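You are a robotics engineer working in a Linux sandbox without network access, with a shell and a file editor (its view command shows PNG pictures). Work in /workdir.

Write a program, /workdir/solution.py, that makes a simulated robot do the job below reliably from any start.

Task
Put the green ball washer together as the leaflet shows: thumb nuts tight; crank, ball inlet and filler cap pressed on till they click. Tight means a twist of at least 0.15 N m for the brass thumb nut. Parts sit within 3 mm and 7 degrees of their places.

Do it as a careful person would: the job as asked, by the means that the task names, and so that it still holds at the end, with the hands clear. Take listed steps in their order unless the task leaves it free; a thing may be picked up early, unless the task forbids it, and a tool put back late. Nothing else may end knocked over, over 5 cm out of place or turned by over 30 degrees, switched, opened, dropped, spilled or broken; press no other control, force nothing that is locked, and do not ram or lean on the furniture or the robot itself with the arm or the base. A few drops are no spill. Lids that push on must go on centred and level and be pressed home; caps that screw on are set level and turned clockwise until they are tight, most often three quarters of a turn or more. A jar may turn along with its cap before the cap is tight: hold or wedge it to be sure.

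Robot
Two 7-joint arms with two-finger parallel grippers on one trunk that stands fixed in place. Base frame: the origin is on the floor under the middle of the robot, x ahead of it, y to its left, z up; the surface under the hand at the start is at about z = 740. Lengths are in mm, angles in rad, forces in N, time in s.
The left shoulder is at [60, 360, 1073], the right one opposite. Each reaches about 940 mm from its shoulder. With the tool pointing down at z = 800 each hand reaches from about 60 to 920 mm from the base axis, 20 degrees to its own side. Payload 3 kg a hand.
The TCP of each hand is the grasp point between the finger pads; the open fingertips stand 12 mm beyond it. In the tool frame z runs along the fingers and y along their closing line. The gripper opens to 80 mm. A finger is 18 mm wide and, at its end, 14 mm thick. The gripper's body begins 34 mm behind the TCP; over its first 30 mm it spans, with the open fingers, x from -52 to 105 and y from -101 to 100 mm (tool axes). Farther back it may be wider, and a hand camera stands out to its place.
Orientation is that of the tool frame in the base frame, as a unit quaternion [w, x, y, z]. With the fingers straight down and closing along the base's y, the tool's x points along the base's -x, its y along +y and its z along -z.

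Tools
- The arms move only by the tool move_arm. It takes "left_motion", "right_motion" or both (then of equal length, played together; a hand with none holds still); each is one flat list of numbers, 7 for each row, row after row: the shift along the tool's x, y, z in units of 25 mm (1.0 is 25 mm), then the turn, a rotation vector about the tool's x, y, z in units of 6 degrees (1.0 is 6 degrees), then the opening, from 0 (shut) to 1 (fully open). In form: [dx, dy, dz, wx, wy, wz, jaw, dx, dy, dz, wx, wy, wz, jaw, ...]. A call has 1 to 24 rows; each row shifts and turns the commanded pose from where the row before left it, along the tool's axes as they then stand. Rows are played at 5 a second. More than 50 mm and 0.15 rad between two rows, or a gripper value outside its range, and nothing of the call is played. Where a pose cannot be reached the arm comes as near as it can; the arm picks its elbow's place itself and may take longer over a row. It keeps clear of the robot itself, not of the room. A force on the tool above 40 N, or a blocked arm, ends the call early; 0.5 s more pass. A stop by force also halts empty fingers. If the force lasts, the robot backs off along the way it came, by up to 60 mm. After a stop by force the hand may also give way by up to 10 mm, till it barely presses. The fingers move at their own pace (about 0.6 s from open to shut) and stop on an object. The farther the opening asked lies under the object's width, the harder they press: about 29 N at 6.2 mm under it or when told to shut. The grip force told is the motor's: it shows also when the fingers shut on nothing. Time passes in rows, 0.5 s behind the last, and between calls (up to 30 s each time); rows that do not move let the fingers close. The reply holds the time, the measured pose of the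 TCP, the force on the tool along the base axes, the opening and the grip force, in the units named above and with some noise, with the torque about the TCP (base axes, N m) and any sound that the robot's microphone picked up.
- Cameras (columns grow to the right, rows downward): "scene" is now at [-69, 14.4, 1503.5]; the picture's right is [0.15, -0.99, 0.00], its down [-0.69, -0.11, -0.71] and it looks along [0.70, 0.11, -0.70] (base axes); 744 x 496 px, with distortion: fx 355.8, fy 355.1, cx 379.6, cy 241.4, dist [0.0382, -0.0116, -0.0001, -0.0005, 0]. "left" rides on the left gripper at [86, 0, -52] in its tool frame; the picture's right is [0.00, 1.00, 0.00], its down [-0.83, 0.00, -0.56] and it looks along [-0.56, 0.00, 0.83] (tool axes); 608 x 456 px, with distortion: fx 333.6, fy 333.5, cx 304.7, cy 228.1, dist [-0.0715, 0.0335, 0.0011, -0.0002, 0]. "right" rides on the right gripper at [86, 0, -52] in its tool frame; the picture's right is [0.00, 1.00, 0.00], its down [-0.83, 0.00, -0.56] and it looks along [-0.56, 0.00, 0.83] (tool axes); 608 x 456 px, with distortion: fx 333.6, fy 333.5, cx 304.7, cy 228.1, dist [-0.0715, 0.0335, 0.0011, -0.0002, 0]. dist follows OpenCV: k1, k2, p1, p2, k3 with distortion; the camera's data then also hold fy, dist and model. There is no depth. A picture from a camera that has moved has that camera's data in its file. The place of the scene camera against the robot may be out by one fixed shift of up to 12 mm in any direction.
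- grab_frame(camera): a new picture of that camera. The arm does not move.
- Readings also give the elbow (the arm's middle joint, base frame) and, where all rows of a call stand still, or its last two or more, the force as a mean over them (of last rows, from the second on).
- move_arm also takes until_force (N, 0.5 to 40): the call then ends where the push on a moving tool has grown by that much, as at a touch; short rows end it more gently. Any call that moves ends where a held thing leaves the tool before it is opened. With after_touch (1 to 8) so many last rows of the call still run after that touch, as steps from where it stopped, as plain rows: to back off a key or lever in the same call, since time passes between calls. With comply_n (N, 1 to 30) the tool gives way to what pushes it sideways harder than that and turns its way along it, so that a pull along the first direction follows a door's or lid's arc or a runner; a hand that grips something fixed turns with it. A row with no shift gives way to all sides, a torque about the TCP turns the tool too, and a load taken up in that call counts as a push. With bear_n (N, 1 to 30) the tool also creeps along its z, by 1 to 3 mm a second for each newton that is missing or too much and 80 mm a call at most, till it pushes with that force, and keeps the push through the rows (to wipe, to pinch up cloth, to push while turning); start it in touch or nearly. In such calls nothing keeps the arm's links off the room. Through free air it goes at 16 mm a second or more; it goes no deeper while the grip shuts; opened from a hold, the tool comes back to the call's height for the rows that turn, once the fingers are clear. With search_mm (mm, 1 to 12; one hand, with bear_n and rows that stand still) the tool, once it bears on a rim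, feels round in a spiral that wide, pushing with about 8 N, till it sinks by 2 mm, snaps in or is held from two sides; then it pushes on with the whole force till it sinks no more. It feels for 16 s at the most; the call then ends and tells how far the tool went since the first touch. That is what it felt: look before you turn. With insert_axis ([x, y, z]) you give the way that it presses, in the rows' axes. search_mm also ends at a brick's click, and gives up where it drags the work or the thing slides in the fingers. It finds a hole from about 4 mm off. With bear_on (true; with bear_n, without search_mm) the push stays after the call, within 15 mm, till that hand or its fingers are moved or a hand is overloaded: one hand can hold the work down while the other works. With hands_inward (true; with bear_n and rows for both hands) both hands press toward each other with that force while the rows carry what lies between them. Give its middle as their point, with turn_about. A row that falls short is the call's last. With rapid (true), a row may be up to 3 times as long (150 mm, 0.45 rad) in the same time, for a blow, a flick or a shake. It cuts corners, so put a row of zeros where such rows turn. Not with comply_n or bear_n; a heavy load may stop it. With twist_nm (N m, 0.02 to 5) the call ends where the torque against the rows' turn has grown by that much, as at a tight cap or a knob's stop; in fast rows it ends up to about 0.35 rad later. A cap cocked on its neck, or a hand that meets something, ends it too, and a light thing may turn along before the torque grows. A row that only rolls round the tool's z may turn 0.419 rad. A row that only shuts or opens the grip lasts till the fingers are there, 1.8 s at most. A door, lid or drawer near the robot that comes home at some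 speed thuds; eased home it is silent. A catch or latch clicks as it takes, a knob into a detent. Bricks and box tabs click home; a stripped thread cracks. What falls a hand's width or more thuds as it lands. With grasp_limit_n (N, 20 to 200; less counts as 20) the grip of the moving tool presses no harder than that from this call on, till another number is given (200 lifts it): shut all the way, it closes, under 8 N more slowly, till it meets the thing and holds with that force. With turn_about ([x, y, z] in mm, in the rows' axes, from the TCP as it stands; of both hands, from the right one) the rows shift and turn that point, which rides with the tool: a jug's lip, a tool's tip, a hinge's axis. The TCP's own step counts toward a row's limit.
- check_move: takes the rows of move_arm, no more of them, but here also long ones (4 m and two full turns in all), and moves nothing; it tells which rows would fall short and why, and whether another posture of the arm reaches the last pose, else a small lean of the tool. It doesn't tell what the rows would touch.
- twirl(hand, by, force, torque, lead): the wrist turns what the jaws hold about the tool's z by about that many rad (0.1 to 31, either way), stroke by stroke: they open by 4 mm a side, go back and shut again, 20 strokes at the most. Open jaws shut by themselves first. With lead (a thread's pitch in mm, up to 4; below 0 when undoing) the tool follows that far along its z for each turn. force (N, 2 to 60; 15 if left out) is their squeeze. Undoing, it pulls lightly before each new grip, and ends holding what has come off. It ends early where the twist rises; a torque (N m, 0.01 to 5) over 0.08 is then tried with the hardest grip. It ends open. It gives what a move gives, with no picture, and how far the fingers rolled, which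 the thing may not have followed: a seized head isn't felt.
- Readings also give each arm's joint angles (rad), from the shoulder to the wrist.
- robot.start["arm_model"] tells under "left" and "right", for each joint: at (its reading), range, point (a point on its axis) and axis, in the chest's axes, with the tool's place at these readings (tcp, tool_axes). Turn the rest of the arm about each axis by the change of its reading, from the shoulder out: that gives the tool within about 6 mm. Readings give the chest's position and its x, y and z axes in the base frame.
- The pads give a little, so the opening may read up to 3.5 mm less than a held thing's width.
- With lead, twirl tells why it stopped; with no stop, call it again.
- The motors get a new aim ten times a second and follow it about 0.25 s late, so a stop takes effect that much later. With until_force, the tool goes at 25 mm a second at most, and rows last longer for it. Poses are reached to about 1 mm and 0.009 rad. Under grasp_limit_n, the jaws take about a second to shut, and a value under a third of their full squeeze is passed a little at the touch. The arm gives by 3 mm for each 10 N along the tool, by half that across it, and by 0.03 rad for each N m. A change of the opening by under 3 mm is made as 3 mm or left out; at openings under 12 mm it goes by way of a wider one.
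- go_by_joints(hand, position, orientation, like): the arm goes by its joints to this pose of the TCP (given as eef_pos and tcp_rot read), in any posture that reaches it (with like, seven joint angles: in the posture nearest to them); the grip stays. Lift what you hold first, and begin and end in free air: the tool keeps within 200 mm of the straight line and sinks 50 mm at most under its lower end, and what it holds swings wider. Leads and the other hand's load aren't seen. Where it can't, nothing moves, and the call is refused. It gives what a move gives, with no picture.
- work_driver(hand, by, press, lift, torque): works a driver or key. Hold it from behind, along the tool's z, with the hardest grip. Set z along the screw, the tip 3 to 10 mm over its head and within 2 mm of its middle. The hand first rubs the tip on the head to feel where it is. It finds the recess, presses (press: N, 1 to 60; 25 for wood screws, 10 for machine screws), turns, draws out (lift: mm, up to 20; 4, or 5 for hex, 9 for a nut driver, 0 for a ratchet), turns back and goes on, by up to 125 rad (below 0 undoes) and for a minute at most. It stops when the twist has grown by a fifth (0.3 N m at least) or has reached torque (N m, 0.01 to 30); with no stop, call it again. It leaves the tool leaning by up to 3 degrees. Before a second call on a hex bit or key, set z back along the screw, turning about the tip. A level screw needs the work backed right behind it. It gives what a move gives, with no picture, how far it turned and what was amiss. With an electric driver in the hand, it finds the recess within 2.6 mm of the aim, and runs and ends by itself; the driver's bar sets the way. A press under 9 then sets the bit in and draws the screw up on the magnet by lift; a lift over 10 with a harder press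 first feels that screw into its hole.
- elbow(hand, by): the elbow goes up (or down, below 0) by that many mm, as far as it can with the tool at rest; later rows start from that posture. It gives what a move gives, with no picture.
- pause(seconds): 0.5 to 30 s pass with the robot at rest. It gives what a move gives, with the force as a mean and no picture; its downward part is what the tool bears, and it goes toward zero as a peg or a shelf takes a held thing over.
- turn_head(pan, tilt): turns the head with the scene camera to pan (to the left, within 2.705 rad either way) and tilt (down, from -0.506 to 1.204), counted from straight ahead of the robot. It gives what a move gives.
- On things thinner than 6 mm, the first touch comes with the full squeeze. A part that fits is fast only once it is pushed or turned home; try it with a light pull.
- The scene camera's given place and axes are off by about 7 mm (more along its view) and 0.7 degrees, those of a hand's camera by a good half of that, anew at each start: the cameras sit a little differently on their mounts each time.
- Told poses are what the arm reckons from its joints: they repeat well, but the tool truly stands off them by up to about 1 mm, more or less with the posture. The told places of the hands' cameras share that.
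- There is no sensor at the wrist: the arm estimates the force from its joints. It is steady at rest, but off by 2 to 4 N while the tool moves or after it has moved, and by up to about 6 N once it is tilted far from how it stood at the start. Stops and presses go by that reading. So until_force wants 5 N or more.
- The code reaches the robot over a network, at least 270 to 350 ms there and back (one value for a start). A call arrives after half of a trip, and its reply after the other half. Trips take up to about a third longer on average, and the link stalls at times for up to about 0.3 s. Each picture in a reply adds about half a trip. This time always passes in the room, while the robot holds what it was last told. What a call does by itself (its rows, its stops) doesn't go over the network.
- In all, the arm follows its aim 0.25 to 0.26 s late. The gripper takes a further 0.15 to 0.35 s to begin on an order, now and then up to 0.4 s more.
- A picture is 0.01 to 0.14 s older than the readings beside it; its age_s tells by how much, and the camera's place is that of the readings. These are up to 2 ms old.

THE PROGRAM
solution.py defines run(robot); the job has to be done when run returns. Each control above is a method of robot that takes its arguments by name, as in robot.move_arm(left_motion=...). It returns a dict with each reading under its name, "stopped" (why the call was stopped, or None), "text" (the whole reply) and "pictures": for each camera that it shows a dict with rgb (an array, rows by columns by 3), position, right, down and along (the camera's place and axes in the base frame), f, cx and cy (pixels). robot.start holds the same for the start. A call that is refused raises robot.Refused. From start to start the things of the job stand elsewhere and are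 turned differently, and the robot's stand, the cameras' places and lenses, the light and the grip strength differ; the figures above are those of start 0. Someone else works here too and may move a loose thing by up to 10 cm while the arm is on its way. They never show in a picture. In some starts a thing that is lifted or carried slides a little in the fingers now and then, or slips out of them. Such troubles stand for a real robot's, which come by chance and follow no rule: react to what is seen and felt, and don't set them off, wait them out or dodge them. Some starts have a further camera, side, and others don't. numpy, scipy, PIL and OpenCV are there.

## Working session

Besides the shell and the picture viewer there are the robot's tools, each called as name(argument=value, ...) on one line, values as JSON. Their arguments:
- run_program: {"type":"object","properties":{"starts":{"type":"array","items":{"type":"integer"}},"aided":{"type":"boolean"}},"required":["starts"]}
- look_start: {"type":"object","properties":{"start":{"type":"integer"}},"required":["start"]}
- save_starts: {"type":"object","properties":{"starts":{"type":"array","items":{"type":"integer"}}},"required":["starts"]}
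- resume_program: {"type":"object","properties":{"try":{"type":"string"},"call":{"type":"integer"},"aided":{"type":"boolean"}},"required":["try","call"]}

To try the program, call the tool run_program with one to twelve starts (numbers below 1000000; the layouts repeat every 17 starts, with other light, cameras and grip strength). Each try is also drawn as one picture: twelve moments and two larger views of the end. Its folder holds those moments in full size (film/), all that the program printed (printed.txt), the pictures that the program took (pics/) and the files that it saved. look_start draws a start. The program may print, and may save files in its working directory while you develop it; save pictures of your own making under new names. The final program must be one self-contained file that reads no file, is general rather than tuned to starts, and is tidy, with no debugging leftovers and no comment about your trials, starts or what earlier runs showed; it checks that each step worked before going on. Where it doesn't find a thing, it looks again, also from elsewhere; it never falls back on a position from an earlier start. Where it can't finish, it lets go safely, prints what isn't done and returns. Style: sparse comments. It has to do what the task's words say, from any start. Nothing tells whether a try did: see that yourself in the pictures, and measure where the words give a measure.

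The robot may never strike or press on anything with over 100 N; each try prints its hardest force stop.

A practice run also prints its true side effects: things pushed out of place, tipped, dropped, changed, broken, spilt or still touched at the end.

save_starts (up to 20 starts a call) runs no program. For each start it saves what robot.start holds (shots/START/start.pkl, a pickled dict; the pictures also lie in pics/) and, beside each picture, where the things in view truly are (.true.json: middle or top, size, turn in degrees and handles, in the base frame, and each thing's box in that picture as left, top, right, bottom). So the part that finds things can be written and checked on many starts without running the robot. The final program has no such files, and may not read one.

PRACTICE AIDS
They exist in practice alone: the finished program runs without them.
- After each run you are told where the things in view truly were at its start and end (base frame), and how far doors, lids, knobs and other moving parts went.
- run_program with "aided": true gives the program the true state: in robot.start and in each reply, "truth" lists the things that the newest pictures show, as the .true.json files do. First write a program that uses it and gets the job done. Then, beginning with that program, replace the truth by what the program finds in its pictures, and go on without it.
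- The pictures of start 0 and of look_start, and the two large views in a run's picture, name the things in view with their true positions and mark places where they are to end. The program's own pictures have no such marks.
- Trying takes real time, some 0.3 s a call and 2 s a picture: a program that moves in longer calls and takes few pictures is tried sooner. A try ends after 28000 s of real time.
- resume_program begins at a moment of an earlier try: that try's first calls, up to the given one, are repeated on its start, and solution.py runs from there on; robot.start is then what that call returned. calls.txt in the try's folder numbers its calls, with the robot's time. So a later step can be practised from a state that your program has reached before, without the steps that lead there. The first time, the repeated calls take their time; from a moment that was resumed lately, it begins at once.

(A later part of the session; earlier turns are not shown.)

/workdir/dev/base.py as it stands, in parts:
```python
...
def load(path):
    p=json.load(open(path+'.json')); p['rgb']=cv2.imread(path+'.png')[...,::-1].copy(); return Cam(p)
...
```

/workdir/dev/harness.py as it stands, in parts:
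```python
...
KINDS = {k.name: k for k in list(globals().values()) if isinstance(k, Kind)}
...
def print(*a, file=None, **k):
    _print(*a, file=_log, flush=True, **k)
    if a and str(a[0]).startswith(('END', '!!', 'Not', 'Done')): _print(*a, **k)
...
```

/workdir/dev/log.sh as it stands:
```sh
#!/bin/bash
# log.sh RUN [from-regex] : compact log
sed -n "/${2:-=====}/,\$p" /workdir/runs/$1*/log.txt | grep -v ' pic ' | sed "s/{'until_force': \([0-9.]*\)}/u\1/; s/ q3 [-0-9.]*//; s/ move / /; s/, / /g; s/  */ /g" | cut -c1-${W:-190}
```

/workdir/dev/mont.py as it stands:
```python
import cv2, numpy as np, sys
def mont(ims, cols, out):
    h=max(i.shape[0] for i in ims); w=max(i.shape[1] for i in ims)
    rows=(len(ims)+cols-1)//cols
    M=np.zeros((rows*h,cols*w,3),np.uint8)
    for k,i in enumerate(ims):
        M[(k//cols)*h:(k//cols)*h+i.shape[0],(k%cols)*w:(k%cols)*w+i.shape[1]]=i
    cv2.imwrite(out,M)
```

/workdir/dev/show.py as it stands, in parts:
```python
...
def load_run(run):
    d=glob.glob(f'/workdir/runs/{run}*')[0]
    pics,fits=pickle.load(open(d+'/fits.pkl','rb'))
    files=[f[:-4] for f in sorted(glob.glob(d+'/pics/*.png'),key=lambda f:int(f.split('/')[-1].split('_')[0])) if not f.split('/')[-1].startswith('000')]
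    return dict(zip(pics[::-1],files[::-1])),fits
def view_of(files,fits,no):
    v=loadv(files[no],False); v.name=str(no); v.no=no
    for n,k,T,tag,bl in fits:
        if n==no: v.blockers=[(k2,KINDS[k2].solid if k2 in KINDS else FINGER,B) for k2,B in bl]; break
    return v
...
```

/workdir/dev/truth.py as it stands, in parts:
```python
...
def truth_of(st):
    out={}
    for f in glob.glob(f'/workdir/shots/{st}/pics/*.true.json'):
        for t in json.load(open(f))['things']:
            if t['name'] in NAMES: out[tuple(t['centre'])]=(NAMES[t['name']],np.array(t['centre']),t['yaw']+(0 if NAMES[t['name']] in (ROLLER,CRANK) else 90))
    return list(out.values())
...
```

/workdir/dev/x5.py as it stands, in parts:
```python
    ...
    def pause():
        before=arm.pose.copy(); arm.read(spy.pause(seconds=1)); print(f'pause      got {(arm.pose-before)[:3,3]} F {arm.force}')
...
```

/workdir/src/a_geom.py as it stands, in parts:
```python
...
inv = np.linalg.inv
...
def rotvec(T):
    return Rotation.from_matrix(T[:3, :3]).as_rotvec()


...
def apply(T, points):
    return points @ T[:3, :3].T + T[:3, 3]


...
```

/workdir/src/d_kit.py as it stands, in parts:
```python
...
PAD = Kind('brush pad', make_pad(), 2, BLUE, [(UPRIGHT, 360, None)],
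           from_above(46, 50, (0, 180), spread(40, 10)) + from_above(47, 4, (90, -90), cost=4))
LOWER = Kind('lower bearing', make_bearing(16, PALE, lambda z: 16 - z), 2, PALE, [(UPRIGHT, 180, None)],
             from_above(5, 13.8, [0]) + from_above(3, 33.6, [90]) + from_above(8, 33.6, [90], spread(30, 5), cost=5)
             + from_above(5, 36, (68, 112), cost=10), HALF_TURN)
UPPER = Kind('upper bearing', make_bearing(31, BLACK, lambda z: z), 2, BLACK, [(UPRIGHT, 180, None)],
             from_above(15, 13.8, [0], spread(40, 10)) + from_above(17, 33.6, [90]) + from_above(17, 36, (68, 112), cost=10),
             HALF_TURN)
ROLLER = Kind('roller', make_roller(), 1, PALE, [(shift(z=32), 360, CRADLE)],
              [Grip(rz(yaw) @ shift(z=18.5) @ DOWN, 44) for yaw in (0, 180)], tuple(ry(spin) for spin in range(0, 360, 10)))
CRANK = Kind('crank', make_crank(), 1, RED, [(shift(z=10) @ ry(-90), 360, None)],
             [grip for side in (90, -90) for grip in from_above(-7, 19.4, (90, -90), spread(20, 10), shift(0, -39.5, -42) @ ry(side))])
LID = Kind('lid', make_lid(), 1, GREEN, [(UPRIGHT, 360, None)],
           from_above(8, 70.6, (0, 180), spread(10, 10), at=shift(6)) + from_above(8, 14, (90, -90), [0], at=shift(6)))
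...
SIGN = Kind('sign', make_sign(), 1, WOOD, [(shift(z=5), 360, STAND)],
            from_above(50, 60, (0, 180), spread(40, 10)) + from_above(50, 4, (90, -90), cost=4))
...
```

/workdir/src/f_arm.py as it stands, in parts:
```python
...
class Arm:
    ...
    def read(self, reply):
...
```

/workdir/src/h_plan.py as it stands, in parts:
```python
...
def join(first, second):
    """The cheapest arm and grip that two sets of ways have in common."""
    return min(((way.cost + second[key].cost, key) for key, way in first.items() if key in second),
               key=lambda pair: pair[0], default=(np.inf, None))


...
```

View /workdir/runs/022_start0/film.png

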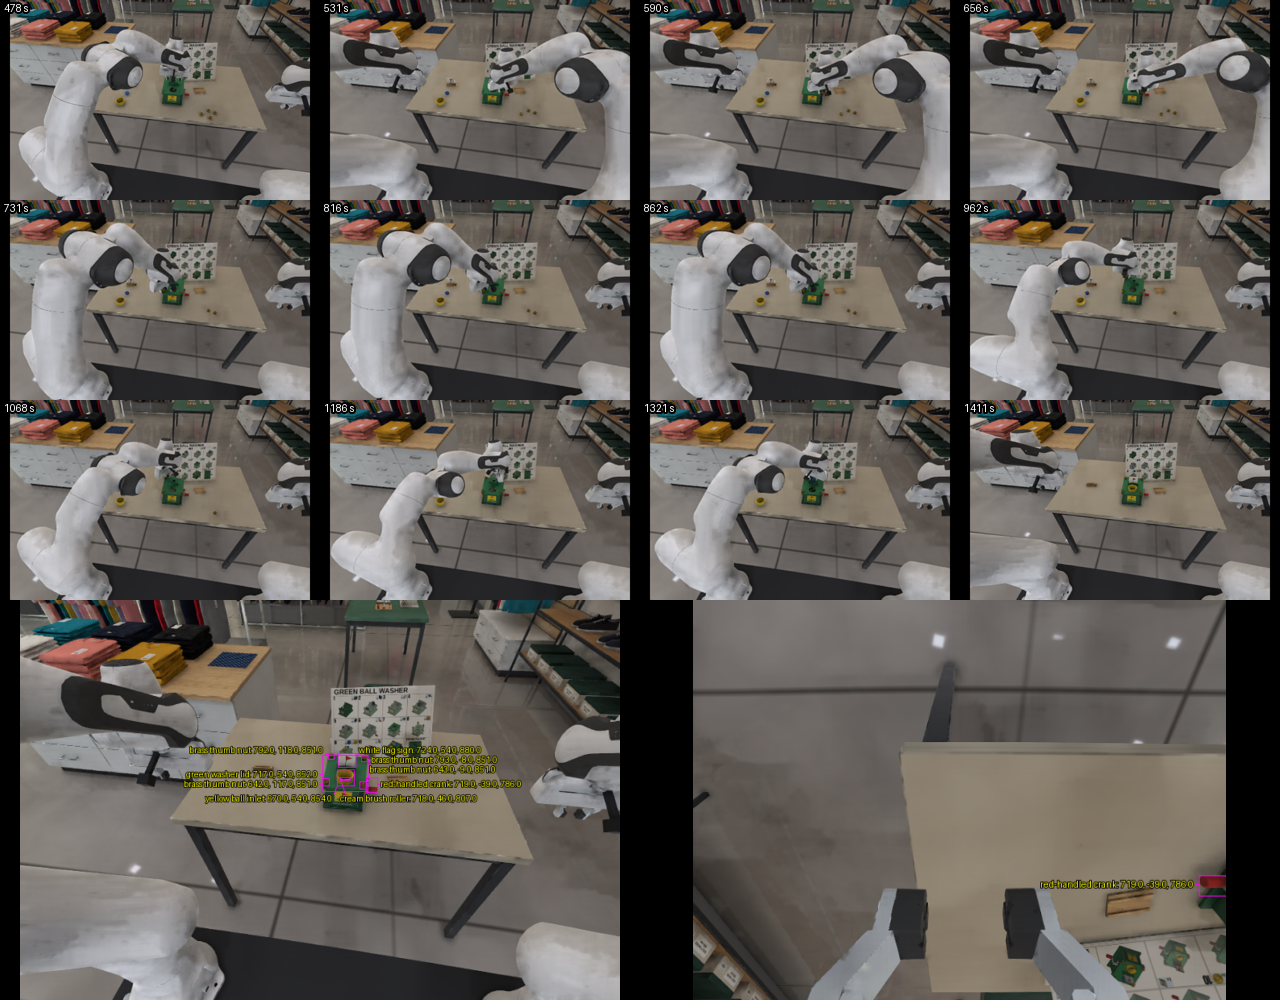

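```bash
cd /workdir; grep "#256" runs/022*/log.txt | cut -c100-500; W=170 dev/log.sh 022 "=====" | grep  "=====\|PLAN\|swing\| now\|TROUBLE\|rise\|SEARCH\|heard" | sed 's/ now //; s/ of [0-9.]*//; s/ down / /; s/ False//' | awk '/^-?[0-9]/{printf "%s; ",$0; next}{print "\n" substr($0,1,130)}' | grep -v '^$'; W=200 dev/log.sh 022 "===== filler" | grep -v "observe\| spot"
```

```text
0.5 {'rapid': True, 'twist_nm': 0.2} stopped in row 4 (right hand): the torque grew by the amount asked; the commanded pose is now the measured one
===== near right thumb nut
PLAN near right thumb nut 1.5s cost 2.1 right w22 from [541.0 -215.0 740.1 | 0.0 0.0 15.0] to [644.0 -13.6 844.9 | 0.0 0.0 30.0] d
 #228 500s r n12 [539.8 -214.8 835.8] F[-0.3 -1.8 -1.6] o0.0 g22.3 stopped in row 10 (right hand): the held thing left the tool; t
TROUBLE the thumb nut slipped outthe fingers
PLAN near right thumb nut 1.5s cost 2.1 right w22 from [539.2 -214.5 740.1 | 0.0 0.0 15.0] to [644.0 -13.6 844.9 | 0.0 0.0 30.0] d
 rise 0.0 left 5.7
 swing 165.0 -75.0
-75 0.67; -75 1.33; -75 2.0; -75 2.67; 127 2.77 True; 31 3.04; -6 3.14 True; 69 3.41; -75 3.81; 131 3.9 True; 35 4.17; -75 4.47; -75 5.14; -75 5.81; 75 6.06 True; 
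===== near left thumb nut
PLAN near left thumb nut 1.3s cost 2.2 left w22 from [562.0 -159.0 740.1 | 0.0 0.0 -45.0] to [643.7 111.8 844.9 | 0.0 0.0 -29.8] d
 rise 0.0 left 10.9
 SEARCHED [-0.02 2.4 5.81]
 swing 80.0 -160.0
-53 0.15 True; -149 0.41; -160 1.08; -160 1.75; 57 1.81 True; -39 2.08; -160 2.41; 57 2.48 True; -39 2.74; -90 2.89 True; -16 3.15; -160 3.55; -160 4.22; 65 4.26 True; -31 4.53; -44 4.56 True; -140 4.83; -8 5.08 True; -104 5.34; -160 6.01; 20 6.18 True; 
===== far left thumb nut
PLAN far left thumb nut 0.8s cost 7.4 left w22 from [600.8 -209.0 740.0 | 0.0 0.0 -75.0] to [793.3 112.1 844.9 | 0.0 0.0 -14.9] di
 rise 0.0 left 10.7
 SEARCHED [0.24 1.54 5.81]
 swing 70.0 -170.0
-170 0.47; -170 1.14; -170 1.81; -170 2.47; -170 3.14; 45 3.21 True; -51 3.47; -162 3.78 True; -26 4.05; -170 4.45; -170 5.12; 53 5.16 True; -43 5.43; -170 5.78; -140 6.37 True; 
===== far right thumb nut
PLAN far right thumb nut 0.6s cost 19.9 left w22 from [585.7 -249.4 740.1 | 0.0 0.0 -45.0] to [793.4 -12.7 844.9 | 0.0 0.0 -30.0] 
 rise 0.0 left 10.9
 SEARCHED [0.4 1.56 5.3 ]
 swing 70.0 -60.0
-60 0.36; 56 0.4 True; -40 0.67; -60 1.03; -60 1.39; -60 1.75; -60 2.11; -60 2.47; -60 2.83; -60 3.19; -60 3.56; -60 3.92; -60 4.28; -60 4.64; -60 5.0; -60 5.36; 69 5.36 True; -27 5.63 True; -26 5.9 True; 
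===== filler cap
PLAN filler cap 0.5s cost 2.2 left w30 from [685.9 401.8 740.1 | 0.0 0.0 -0.0] to [771.4 50.2 837.9 | 0.0 0.0 -29.5] direct True t
 rise 0.0 left 5.7
 SEARCHED [-1.86 1.09 1.39]
 #661 1325s l n11 [769.8 55.7 859.8] F[-2.4 -0.2 0.9] o28.6 g28.9 u25 heard: snap stopped in row 9 (left hand): TOUCH
===== ball inlet
PLAN ball inlet 0.3s cost 1.2 left w58 from [588.2 418.4 740.1 | 0.0 0.0 -0.0] to [669.2 52.6 837.9 | 0.0 0.0 -29.2] direct True t
 rise 0.0 left 1.4
 #680 1364s l n11 [668.5 54.1 863.0] F[-3.8 0.7 0.6] o57.1 g29.3 u25 heard: snap stopped in row 8 (left hand): TOUCH
===== sign
PLAN sign 0.2s cost 2.2 left w60 from [796.7 401.9 745.1 | -0.0 -0.0 -177.2] to [722.4 53.5 844.9 | 0.0 0.0 0.5] direct True tool 
TROUBLE the sign is not where it was
PLAN sign 0.1s cost 0.4 left w60 from [797.5 401.6 745.1 | 0.0 0.0 2.7] to [722.4 53.5 844.9 | 0.0 0.0 0.5] direct True tool [797.
 rise 0.0 left -0.0
===== filler cap
PLAN filler cap 0.5s cost 2.2 left w30 from [685.9 401.8 740.1 | 0.0 0.0 -0.0] to [771.4 50.2 837.9 | 0.0 0.0 -29.5] direct True tool [685.9 401.8 762.1 | -0.0 -0.0 -0.0] -> [771.4 50.2 859.9 | -0.0 -
 #642 1286s l n15 [685.6 401.1 869.4] F[-2.3 -2.1 -0.8] o42.0 g0.1 
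 #643 1288s l n6 [685.5 402.2 840.2] F[-3.1 -1.9 1.2] o42.0 g0.1 u12.0 
 #645 1290s l n1 [686.4 403.2 840.2] F[-2.9 -1.0 1.2] o42.0 g0.0 
 #646 1294s l n16 [686.3 403.5 762.1] F[-1.6 -0.7 -0.1] o42.0 g0.1 u10 
 #647 1296s l n1 [686.1 403.3 761.9] F[-1.7 -0.6 -0.2] o28.6 g29.3 
 fit filler cap [0.4 0.0 0.0 | -0.0 -0.3 -0.0] share 0.69 like 0.84
 #649 1300s l n12 [686.4 403.4 865.9] F[-1.9 0.2 -0.7] o28.6 g29.0 
 fit filler cap [0.0 0.1 0.0 | -0.0 -0.2 -0.0] share 0.62 like 0.84
 #651 1306s l n17 [770.7 52.2 900.0] F[-1.0 -1.3 0.8] o28.6 g28.9 
 #652 1308s l n5 [771.2 50.9 877.0] F[-3.2 -0.5 0.3] o28.6 g28.9 u12.0 
 fit filler cap [-0.3 -0.0 0.0 | -0.0 -0.3 -0.0] share 0.87 like 0.87
 washer [ 0.01 3.48 -0. ] [0. 0.67]
 #654 1309s l n1 [771.8 54.2 877.2] F[-2.9 -0.9 -1.3] o28.6 g29.2 
 fit filler cap [-0.0 -0.0 0.0 | -0.0 -0.3 0.0] share 0.77 like 0.89
 washer [ 0.11 0.68 -0.01] [0. 0.61]
 #656 1311s l n2 [771.5 54.3 869.4] F[-2.1 0.3 -0.9] o28.6 g29.2 
 #657 1313s l n3 [771.0 54.5 869.7] F[-3.3 -0.3 1.3] o28.6 g29.2 
 #658 1314s l n2 [770.7 54.8 865.4] F[-3.1 0.5 0.5] o28.6 g29.3 u8 stopped in row 2 (left hand): TOUCH
 rise 0.0 left 5.7
 #659 1321s l n3 [769.1 55.8 861.1] F[-1.1 -0.9 0.7] o28.6 g29.0 {'bear_n': 8 'search_mm': 3 'insert_axis': [-0.018127404968191763 0.00023867964038537312 0.9998356566061986]} the left tool went since 
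 #660 1322s l n1 [769.1 55.7 861.1] F[-1.8 -0.6 1.6] o28.6 g28.8 u8 
 SEARCHED [-1.86 1.09 1.39]
 #661 1325s l n11 [769.8 55.7 859.8] F[-2.4 -0.2 0.9] o28.6 g28.9 u25 heard: snap stopped in row 9 (left hand): TOUCH
 pressed [-0.71 0.78 0.11] True
 #662 1326s l n1 [769.0 55.4 859.9] F[-2.5 -0.3 0.3] o35.6 g0.0 
 #663 1328s l n5 [768.6 55.6 890.2] F[-1.8 -1.5 -0.8] o35.6 g0.0 
 washer [-0.27 -0.27 0.33] [0. 0.8]
 fit filler cap [-1.4 -0.1 0.5 | -0.1 -2.1 0.1] share 0.95 like 0.82
===== ball inlet
PLAN ball inlet 0.3s cost 1.2 left w58 from [588.2 418.4 740.1 | 0.0 0.0 -0.0] to [669.2 52.6 837.9 | 0.0 0.0 -29.2] direct True tool [588.2 418.4 764.1 | -0.0 -0.0 -0.0] -> [669.2 52.6 861.9 | -0.0 -
 #665 1333s l n15 [587.8 418.2 900.7] F[-2.2 -1.9 1.1] o69.7 g0.1 
 #666 1337s l n12 [588.2 419.0 842.0] F[-1.3 -0.7 1.5] o69.7 g0.1 u12.0 
 #668 1338s l n1 [588.2 419.0 841.6] F[-1.6 -0.3 1.2] o69.7 g0.0 
 #669 1342s l n16 [588.2 419.2 765.0] F[-1.9 0.1 1.6] o69.7 g0.1 u10 
 #670 1344s l n1 [588.1 419.2 764.9] F[-2.0 0.2 1.6] o57.1 g28.8 
 fit ball inlet [0.8 0.1 0.0 | -0.0 0.2 -0.0] share 0.65 like 0.98
 #672 1348s l n12 [588.1 418.7 866.3] F[-1.4 -2.4 -0.3] o57.1 g29.2 
 fit ball inlet [-0.1 0.0 0.0 | 0.1 -0.1 -0.0] share 0.67 like 0.98
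 #674 1354s l n19 [669.6 53.0 914.7] F[-1.8 0.8 1.1] o57.1 g29.3 
 #675 1356s l n8 [669.4 53.3 879.2] F[-2.7 -1.1 1.8] o57.1 g29.1 u12.0 
 fit ball inlet [0.1 0.1 0.0 | 0.1 0.1 -0.0] share 0.63 like 0.99
 washer [ 0.15 0.52 -0.24] [0.77 0.52]
 #677 1359s l n2 [669.4 53.6 872.1] F[-2.0 -0.7 -0.1] o57.1 g29.3 
 #678 1360s l n3 [668.4 53.5 872.7] F[-2.7 -0.9 -0.1] o57.1 g28.7 
 #679 1362s l n2 [668.7 53.6 864.1] F[-1.9 -0.9 0.5] o57.1 g28.9 u8 stopped in row 2 (left hand): TOUCH
 rise 0.0 left 1.4
 #680 1364s l n11 [668.5 54.1 863.0] F[-3.8 0.7 0.6] o57.1 g29.3 u25 heard: snap stopped in row 8 (left hand): TOUCH
 pressed [0.13 0.58 0.32] True
 #681 1366s l n1 [668.5 54.1 863.0] F[-1.6 -1.0 -0.1] o64.1 g0.1 
 #682 1368s l n5 [668.4 54.6 893.0] F[-1.4 -0.8 1.5] o64.1 g0.1 
 washer [ 0.09 -0.13 -0.05] [0.75 0.69]
 fit ball inlet [-0.9 -0.4 0.7 | 0.0 0.4 -0.0] share 0.77 like 0.99
===== sign
PLAN sign 0.2s cost 2.2 left w60 from [796.7 401.9 745.1 | -0.0 -0.0 -177.2] to [722.4 53.5 844.9 | 0.0 0.0 0.5] direct True tool [796.7 401.9 807.1 | 0.0 -0.0 2.8] -> [722.4 53.5 906.9 | -0.0 -0.0 -1
 #684 1372s l n14 [797.5 402.3 899.5] F[-1.4 -1.2 -1.0] o72.0 g0.1 
 #685 1375s l n10 [797.7 401.8 851.1] F[-3.1 -0.7 1.3] o72.0 g0.1 u12.0 
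TROUBLE the sign is not where it was
PLAN sign 0.1s cost 0.4 left w60 from [797.5 401.6 745.1 | 0.0 0.0 2.7] to [722.4 53.5 844.9 | 0.0 0.0 0.5] direct True tool [797.5 401.6 807.1 | 0.0 -0.0 2.7] -> [722.4 53.5 906.9 | 0.0 -0.0 0.5]
 #687 1378s l n1 [798.8 402.0 852.0] F[-2.7 -0.6 0.6] o72.0 g0.2 
 #689 1379s l n1 [798.8 402.0 851.9] F[-2.7 -0.8 0.6] o72.0 g0.1 
 #690 1382s l n9 [798.1 401.6 806.8] F[-2.9 -0.8 -0.5] o72.0 g0.0 u10 
 #691 1384s l n1 [798.1 401.7 806.8] F[-2.0 -0.7 -0.5] o59.6 g29.1 
 fit sign [0.9 -0.1 -0.0 | -0.1 -0.4 -0.1] share 0.65 like 0.92
 #693 1388s l n10 [798.1 401.8 876.8] F[-1.9 0.0 0.4] o59.9 g29.4 
 fit sign [-0.0 0.0 -0.0 | -0.0 0.1 -0.1] share 0.75 like 0.81
 #695 1393s l n19 [721.8 54.0 944.8] F[-2.4 -0.2 -1.4] o59.9 g29.1 
 #696 1394s l n2 [721.9 53.2 935.9] F[-1.7 -0.1 -0.6] o59.9 g29.0 u12.0 
 fit sign [0.1 0.0 -0.0 | 0.0 0.2 -0.1] share 0.88 like 0.86
 washer [-0.13 0.3 -0.08] [0. 0.69]
 #698 1396s l n2 [722.0 53.3 929.6] F[-1.5 -0.3 -0.1] o59.9 g29.0 
 #699 1398s l n3 [721.8 53.5 929.7] F[-1.1 0.3 0.4] o59.9 g29.2 
 #700 1400s l n5 [721.8 53.6 906.6] F[-1.5 -0.3 2.0] o59.9 g29.1 u8 
 rise 0.0 left -0.0
 #701 1402s l n1 [721.8 53.6 906.6] F[-1.2 -0.6 1.3] o66.1 g0.2 
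 #702 1404s l n8 [721.5 53.8 951.7] F[-1.7 -0.1 0.2] o66.1 g0.2 
 washer [-0.45 -0.18 0.12] [0. 0.74]
 fit sign [1.2 -0.6 -0.1 | -0.1 1.7 -0.1] share 0.89 like 0.99
 #704 1410s l n23 [429.6 470.1 1018.9] F[-1.7 0.2 1.8] o66.1 g0.1 
END calls 704 robot time 1410 real 1593 cpu 16
```

```bash
cd /workdir; grep -n "washer\|=====\|above\|SEARCHED\| pic " runs/022*/log.txt | awk -F: '{print $2}' | tr '\n' ';' | sed 's/  */ /g; s/=====/\n/g' | cut -c1-420; W=150 dev/log.sh 022 "===== near left" | head -26 | tail -16
```

```text
 near right thumb nut; #223 pic right; #227 pic right; #231 pic right; #233 pic right; #237 pic right; #239 pic right; #242 pic right; washer [ 0.56 -0.11 0.06] [0.78 0.6 ]; #313 pic right; washer [-0.35 -0.56 0.22] [0.54 0.94];
 near left thumb nut; #316 pic left; #320 pic left; #322 pic left; #325 pic left; washer [ 0.57 -0.78 -0.2 ] [0.74 0.56]; SEARCHED [-0.02 2.4 5.81]; #455 pic left; washer [-0.98 0.89 0.05] [0.61 0.82];
 far left thumb nut; #458 pic left; #462 pic left; #464 pic left; #467 pic left; washer [ 0.33 -0.11 -0.33] [0.57 0.8 ]; SEARCHED [0.24 1.54 5.81]; #542 pic left; washer [-0.09 1.31 0.2 ] [0. 0.87];
 far right thumb nut; #545 pic left; #549 pic left; #551 pic left; #554 pic left; washer [ 0.43 -0.29 0.28] [0.4 0.68]; SEARCHED [0.4 1.56 5.3 ]; #641 pic left; washer [-1.92 0.39 0.27] [0.37 0.49];
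 filler cap; #644 pic left; #648 pic left; #650 pic left; #653 pic left; washer [ 0.01 3.48 -0. ] [0. 0.67]; #655 pic left; washer [ 0.11 0.68 -0.01] [0. 0.61]; SEARCHED [-1.86 1.09 1.39]; #664 pic left; washer [-0.27 -0.27 0.33] [0. 0.8];
 ball inlet; #667 pic left; #671 pic left; #673 pic left; #676 pic left; washer [ 0.15 0.52 -0.24] [0.77 0.52]; #683 pic left; washer [ 0.09 -0.13 -0.05] [0.75 0.69];
 sign; #686 pic left; #688 pic left; #692 pic left; #694 pic left; #697 pic left; washer [-0.13 0.3 -0.08] [0. 0.69]; #703 pic left; washer [-0.45 -0.18 0.12] [0. 0.74];
 fit thumb nut [-0.0 0.0 -0.0 | 0.0 -0.0 0.0] share 0.81 like 0.85
 #323 697s l n15 [644.2 111.4 900.1] F[-2.3 -1.3 -1.1] o19.9 g29.2 
 #324 699s l n4 [644.9 111.7 882.6] F[-0.7 0.2 0.2] o19.9 g29.1 u12.0 
 fit thumb nut [-0.1 0.0 0.0 | -0.0 -0.2 0.0] share 0.84 like 0.92
 washer [ 0.57 -0.78 -0.2 ] [0.74 0.56]
 #326 701s l n2 [645.6 110.5 875.6] F[-2.4 -0.4 0.5] o19.9 g29.1 
 #327 702s l n3 [645.3 110.4 875.2] F[-1.0 -1.2 0.4] o19.9 g29.0 
 #328 704s l n3 [645.6 110.5 871.4] F[-0.5 -1.1 1.0] o19.9 g29.2 u8 stopped in row 3 (left hand): TOUCH
 rise 0.0 left 10.9
 #329 708s l n3 [645.0 112.9 866.3] F[-1.7 -1.3 2.8] o19.9 g29.0 {'bear_n': 8 'search_mm': 3 'insert_axis': [-0.005152108266060647 -0.0013905259303934
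 #330 710s l n2 [645.0 112.9 866.3] F[-1.9 -0.5 2.5] o19.9 g28.8 u8 stopped in row 2 (left hand): TOUCH
 SEARCHED [-0.02 2.4 5.81]
 swing 80.0 -160.0
 #331 712s l n9 [644.8 112.7 866.2] F[-2.9 1.0 0.7] M[-0.1 -0.33 0.32] o19.9 g29.0 {'rapid': True 'twist_nm': 0.2} stopped in row 5 (left hand): the t
 now -53 down 0.15 of 5.81 True
 #332 713s l n1 [644.8 112.7 866.2] F[-2.9 -0.6 0.7] o19.9 g28.8 
```

```bash
cd /workdir; export OMP_NUM_THREADS=1 OPENBLAS_NUM_THREADS=1; python3 dev/show.py 022 325w 467w 554w 655w
```

```text
(no output)
```

View /workdir/v/a.png

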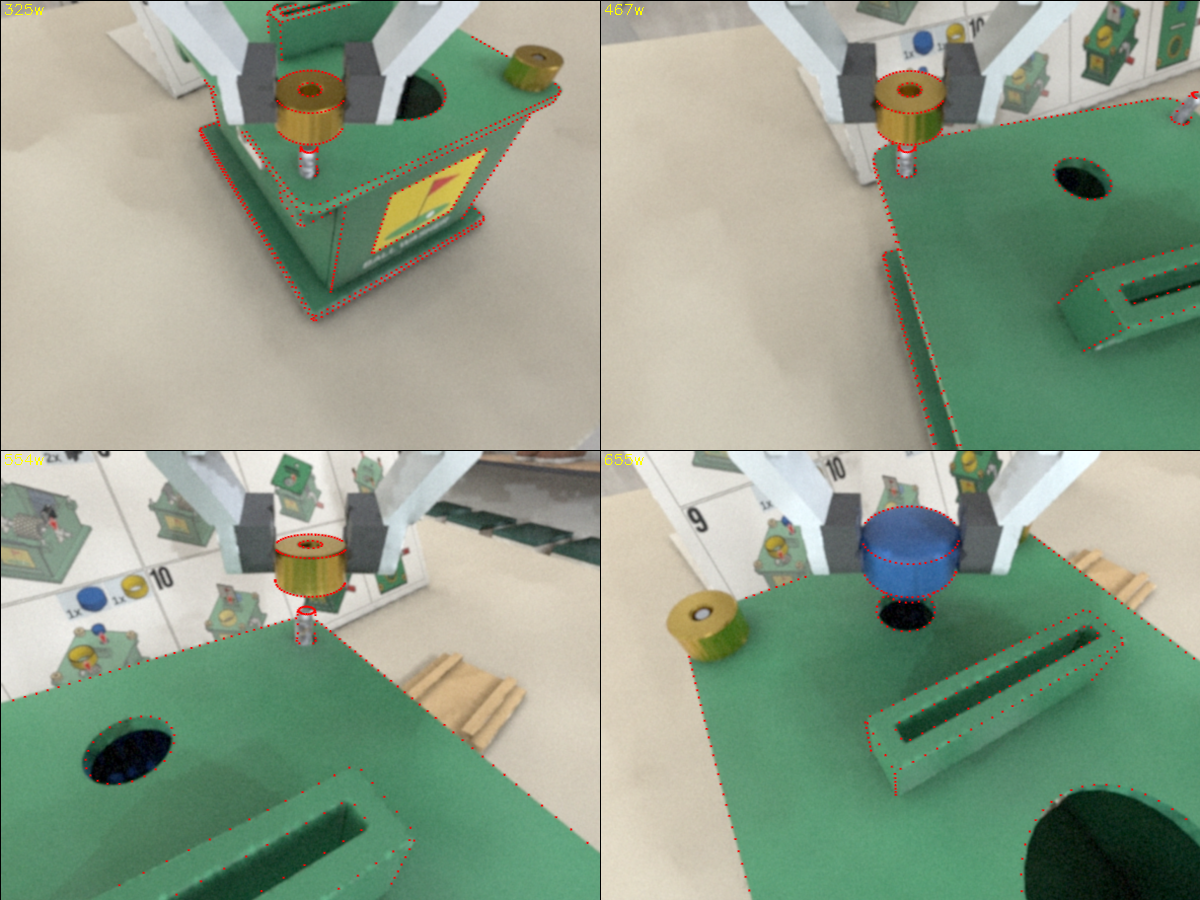

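```bash
cd /workdir; export OMP_NUM_THREADS=1 OPENBLAS_NUM_THREADS=1; cat > dev/q1.py <<'EOF'
import sys; sys.argv=['x']
exec(open('/workdir/dev/show.py').read().split("if __name__")[0])
import io,base64
np.set_printoptions(precision=2,suppress=True)
src=open('/workdir/dev/harness.py').read()
class Spy: pass
class U(pickle.Unpickler):
    def persistent_load(s,i): return None if i=='robot' else KINDS[i[1:]] if i[0]=='K' else globals()[i[1:]]
n,j=U(open('/workdir/runs/018_start0/state_0220_s8.pkl','rb')).load()
files,fits=load_run('022')
for no,side,stud in ((242,1,(-75,-63)),(325,0,(-75,63)),(467,0,(75,63)),(554,0,(75,-63))):
    arm=j.bench.arms[side]
    f={k:T for n,k,T,tag,bl in fits if n==no}
    v=view_of(files,fits,no)
    nut=arm.mount@f['thumb nut']; top=apply(arm.mount@f['tub'],np.array([*stud,116.]))
    tool=v.told@arm.camera_error@inv(arm.mount)
    print(no,'nut in tool',nut[:3,3],'stud',top,'tool by camera',tool[:3,3],'tilt',np.degrees(tool[:2,2]))
for a in j.bench.arms: print(a.name,a.camera_error[:3,3],np.degrees(rotvec(a.camera_error)), a.mount[:3,3])
EOF
python3 dev/q1.py; grep "#241 \|#324 \|#466 \|#553 " runs/022*/log.txt | cut -c1-80; cat dev/lib.py | head -30; ls runs/022*/pics | head
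```

```text
242 nut in tool [-0.82  0.02 14.73] stud [-1.2   0.13 25.91] tool by camera [643.8  -14.19 881.97] tilt [-0.49 -0.41]
325 nut in tool [ 0.82  0.03 15.64] stud [ 0.07 -0.1  26.44] tool by camera [644.31 110.96 882.5 ] tilt [0.14 0.2 ]
467 nut in tool [ 0.83  0.09 15.73] stud [ 0.42  0.57 25.86] tool by camera [793.89 111.34 881.91] tilt [-0.03 -0.  ]
554 nut in tool [ 4.35 -0.19 16.69] stud [ 6.24  0.78 26.63] tool by camera [792.3  -12.92 883.38] tilt [13.69 -8.03]
left [ 2.58 -0.85 -0.67] [-0.47  0.3  -0.08] [ 87.66   2.48 -52.02]
right [-1.6  -0.56 -4.  ] [-0.25 -0.16  0.16] [ 89.11  -1.61 -54.37]
  #241 526s move r n4 [643.8, -13.7, 881.9] F[-1.7, -0.8, 0.2]  o19.9 g29.1 q3 0
  #324 699s move l n4 [644.9, 111.7, 882.6] F[-0.7, 0.2, 0.2]  o19.9 g29.1 q3 0.
  #466 932s move l n4 [794.5, 112.1, 881.8] F[-1.0, -1.0, 0.6]  o19.9 g29.0 q3 0
  #553 1107s move l n4 [793.0, -12.1, 883.4] F[-3.1, 0.2, 1.1]  o21.0 g28.8 q3 0
import sys,glob,time,json,os,pickle; sys.path.insert(0,'/workdir/dev')
from mont import mont
for _f in sorted(glob.glob('/workdir/src/*.py')): exec(compile(open(_f).read(),_f,'exec'))
np.set_printoptions(suppress=True,precision=2,linewidth=200)
CAL={0:{'right':np.array([-1.013,-0.718,-3.963,-.363,-.247,.222]),'left':np.array([2.135,-0.684,-1.02,-.547,.379,-.057])},
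     7:{'right':np.array([2.489,-2.893,-4.444,-.103,-.548,.017]),'left':np.array([-4.301,1.965,2.829,-.197,-.336,.207])}}
def loadv(path,cal=True):
    p=json.load(open(path+'.json')); p['rgb']=cv2.imread(path+'.png')[...,::-1].copy(); v=View(p); v.name=path.split('/')[-1]
    v.hand=v.name.split('_')[1]
    if cal and v.hand!='scene': v.pose=v.told@twist(CAL[int(path.split('_start')[1].split('/')[0])][v.hand])
    return v
def V(n,run='007_start0',cal=True):
    return loadv(glob.glob(f'/workdir/runs/{run}/pics/{n:03d}_*.png')[0][:-4],cal)
PAL=np.array([(110,110,110),(0,170,0),(255,60,0),(0,230,255),(0,0,255),(0,0,0),(255,255,255),(40,100,160),(160,110,90),(255,255,0)],np.uint8)
def bright(v): return np.clip(255*(np.clip(v.tone,0,999)/190)**.7,0,255).astype(np.uint8)[...,::-1].copy()
def overlay(v,items,k=3,pad=15,size=None,whole=False):
    pts=[]
    for s,T in items:
        p=s.seen_edges(inv(T)[:3,3])[0]; q=apply(T,p); pts.append(v.project(q[v.shows(q,T)]))
    uv=np.concatenate(pts) if pts else np.zeros((0,2))
    if len(uv)==0 or whole: lo,hi=np.zeros(2),v.size*1.
    else: lo=uv.min(0)-pad; hi=uv.max(0)+pad
    if size: k=size/(hi-lo).max()
    M=np.array([[-k,0,hi[0]*k],[0,-k,hi[1]*k]])
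    im=cv2.warpAffine(bright(v),M,tuple(((hi-lo)*k).astype(int)),flags=cv2.INTER_CUBIC)
    for p in uv: cv2.circle(im,tuple(np.round((hi-p)*k*16).astype(int)),10 if k<2 else 14,(0,0,255),-1,cv2.LINE_AA,4)
    cv2.putText(im,getattr(v,'name',''),(3,14),0,.5,(0,255,255),1)
    return im
261_left.json
261_left.png
264_right.json
264_right.png
268_right.json
268_right.png
273_right.json
273_right.png
275_right.json
275_right.png
```

```bash
cd /workdir; cat > solution.py <<'EOF'
def run(robot):
    o = robot.grab_frame(camera='left')
    print({k: v for k, v in o.items() if k != 'pictures'})
    o = robot.move_arm(left_motion=[0.3, 0.2, 0, 0.1, 0.2, 0.3, 1])
    print(list(o), list(o['pictures']), o['left_tcp_rot'], o['left_eef_pos'])
    for i in range(3):
        o = robot.pause(seconds=0.5)
        print(o['left_tcp_rot'], o['left_eef_pos'])
EOF
```

```text
(no output)
```

run_program(starts=[0])

```text
start 0: the program ran to its end; ended at 6 s after 5 calls; force stops 0; side effects: none; picture: runs/023_start0/film.png
truly, at the start (base frame, mm): blue brush pad middle [805.0, 197.0, 770.0], turned -88.0 degrees; white lower bearing middle [603.0, -77.0, 748.0], turned -86.0 degrees; black upper bearing middle [662.0, -227.0, 756.0], turned -66.0 degrees; blue brush pad middle [902.0, 277.0, 770.0], turned -55.0 degrees; white lower bearing middle [785.0, -58.0, 748.0], turned -89.0 degrees; black upper bearing middle [825.0, -309.0, 756.0], turned -58.0 degrees; cream brush roller middle [805.0, -166.0, 772.0], turned 13.0 degrees; green washer lid middle [643.0, 258.0, 752.0], turned -91.0 degrees; white flag sign middle [799.0, 402.0, 780.0], turned -87.0 degrees; red-handled crank middle [642.0, -143.0, 750.0], turned -14.0 degrees; brass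 thumb nut middle [541.0, -214.0, 746.0], turned -89.0 degrees; brass thumb nut middle [586.0, -249.0, 746.0], turned -84.0 degrees; brass thumb nut middle [563.0, -158.0, 746.0], turned -107.0 degrees; brass thumb nut middle [601.0, -208.0, 746.0], turned -95.0 degrees; yellow ball inlet middle [589.0, 419.0, 755.0], turned -69.0 degrees; blue filler cap middle [688.0, 404.0, 750.0], turned -56.0 degrees
truly, at the end (base frame, mm): blue brush pad middle [805.0, 197.0, 770.0], turned -88.0 degrees; white lower bearing middle [603.0, -77.0, 748.0], turned -86.0 degrees; black upper bearing middle [662.0, -227.0, 756.0], turned -66.0 degrees; blue brush pad middle [902.0, 277.0, 770.0], turned -55.0 degrees; white lower bearing middle [785.0, -58.0, 748.0], turned -89.0 degrees; black upper bearing middle [825.0, -309.0, 756.0], turned -58.0 degrees; cream brush roller middle [805.0, -166.0, 772.0], turned 13.0 degrees; green washer lid middle [643.0, 258.0, 752.0], turned -91.0 degrees; white flag sign middle [799.0, 402.0, 780.0], turned -87.0 degrees; red-handled crank middle [642.0, -143.0, 750.0], turned -14.0 degrees; brass thumb nut middle [541.0, -214.0, 746.0], turned -89.0 degrees; brass thumb nut middle [586.0, -249.0, 746.0], turned -84.0 degrees; brass thumb nut middle [563.0, -158.0, 746.0], turned -107.0 degrees; brass thumb nut middle [601.0, -208.0, 746.0], turned -95.0 degrees; yellow ball inlet middle [589.0, 419.0, 755.0], turned -69.0 degrees; blue filler cap middle [688.0, 404.0, 750.0], turned -56.0 degrees
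{'stopped': None, 'text': 'taken', 'taken': ''}
['stopped', 'text', 't', 'left_eef_pos', 'left_tcp_rot', 'left_wrist_force', 'left_moment', 'left_opening', 'left_finger_force', 'left_joint angles', 'left_elbow', 'right_eef_pos', 'right_tcp_rot', 'right_wrist_force', 'right_moment', 'right_opening', 'right_finger_force', 'right_joint angles', 'right_elbow', "left joints allow a turn about the tool's z of", 'chest position', 'chest axes', 'head pan, tilt', 'pictures'] [] [-0.012, 0.018, 1.0, -0.006] [546.2, 348.2, 1109.4]
[-0.012, 0.016, 1.0, -0.006] [546.5, 348.1, 1109.4]
[-0.012, 0.016, 1.0, -0.006] [546.5, 348.1, 1109.4]
[-0.012, 0.016, 1.0, -0.006] [546.5, 348.1, 1109.4]
```

```bash
cd /workdir; export OMP_NUM_THREADS=1 OPENBLAS_NUM_THREADS=1; cat dev/truth.py; python3 - <<'EOF'
exec(open('/workdir/dev/lib.py').read()); exec(open('/workdir/dev/truth.py').read())
for st in range(17):
    t=truth_of(st)
    print(st,' '.join(f"{k.name.split()[-1][:3] if k not in (LOWER,UPPER) else k.name[:2]}({p[0]:.0f},{p[1]:.0f}|{y:.0f})" for k,p,y in t if k in (SIGN,CRANK,LID,ROLLER,PAD)))
EOF
```

```text
NAMES={'blue brush pad':PAD,'white lower bearing':LOWER,'black upper bearing':UPPER,'cream brush roller':ROLLER,'green washer lid':LID,'white flag sign':SIGN,'red-handled crank':CRANK,'brass thumb nut':NUT,'yellow ball inlet':INLET,'blue filler cap':CAP}
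def truth_of(st):
    out={}
    for f in glob.glob(f'/workdir/shots/{st}/pics/*.true.json'):
        for t in json.load(open(f))['things']:
            if t['name'] in NAMES: out[tuple(t['centre'])]=(NAMES[t['name']],np.array(t['centre']),t['yaw']+(0 if NAMES[t['name']] in (ROLLER,CRANK) else 90))
    return list(out.values())
def fingers(v,o=80.1):
    M=np.eye(4); M[:3,:3]=np.array([[0,1,0],[-.827,0,-.562],[-.562,0,.827]]).T; M[:3,3]=86.3,0,-51.6
    C=inv(M@inv(v.told)@v.pose)
    return [('hand',FINGER,C@F@shift(y=o/2)) for F in (np.eye(4),rz(180))]
0 pad(805,197|2) pad(902,277|35) rol(805,-166|13) lid(643,258|-1) sig(799,402|3) cra(642,-143|-14)
1 pad(877,169|-6) pad(878,291|12) rol(841,-225|3) lid(694,253|-2) sig(825,429|29) cra(566,-126|-29)
2 pad(777,226|-16) pad(840,238|-16) rol(800,-220|-11) lid(647,237|-4) sig(895,401|-31) cra(594,-93|26)
3 pad(775,264|-15) pad(820,325|-3) rol(792,-183|5) lid(649,236|3) sig(883,338|-15) cra(584,-96|17)
4 pad(792,188|11) pad(779,316|4) rol(880,-215|24) lid(655,220|2) sig(776,433|-12) cra(582,-106|15)
5 pad(804,170|-31) pad(790,262|-26) rol(845,-127|-23) lid(625,217|3) sig(916,258|6) cra(622,-72|-16)
6 pad(849,195|-1) pad(809,316|-35) rol(856,-138|-24) lid(660,245|-2) sig(903,340|-22) cra(572,-109|26)
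7 pad(846,264|0) pad(849,384|-15) rol(796,-129|5) lid(690,331|-2) sig(848,515|-22) cra(607,19|23)
8 pad(823,194|2) pad(862,250|4) rol(804,-168|13) lid(662,224|9) sig(806,405|1) cra(624,-140|-15)
9 pad(775,278|-25) pad(806,361|-1) rol(859,-30|-7) lid(625,342|-4) sig(827,498|4) cra(622,1|-4)
10 pad(869,178|-19) pad(797,330|20) rol(823,-200|-35) lid(624,246|1) sig(801,419|25) cra(635,-118|-13)
11 pad(824,177|4) pad(874,286|34) rol(815,-178|-14) lid(687,215|3) sig(825,410|-30) cra(638,-102|-30)
12 pad(888,253|10) pad(829,382|-28) rol(822,-113|-25) lid(681,335|-1) sig(799,516|-21) cra(598,-11|-31)
13 pad(882,211|-9) pad(792,210|-27) rol(823,-164|20) lid(660,219|5) sig(795,432|-4) cra(629,-111|3)
14 pad(839,268|-16) pad(844,435|-17) rol(789,-107|-4) lid(698,336|-3) sig(766,505|-15) cra(586,-46|1)
15 pad(827,184|28) pad(829,299|-9) rol(820,-184|9) lid(675,233|5) sig(776,416|9) cra(586,-125|-31)
16 pad(883,207|-6) pad(856,280|-22) rol(806,-245|-18) lid(698,224|6) sig(791,390|31) cra(581,-86|-24)
```

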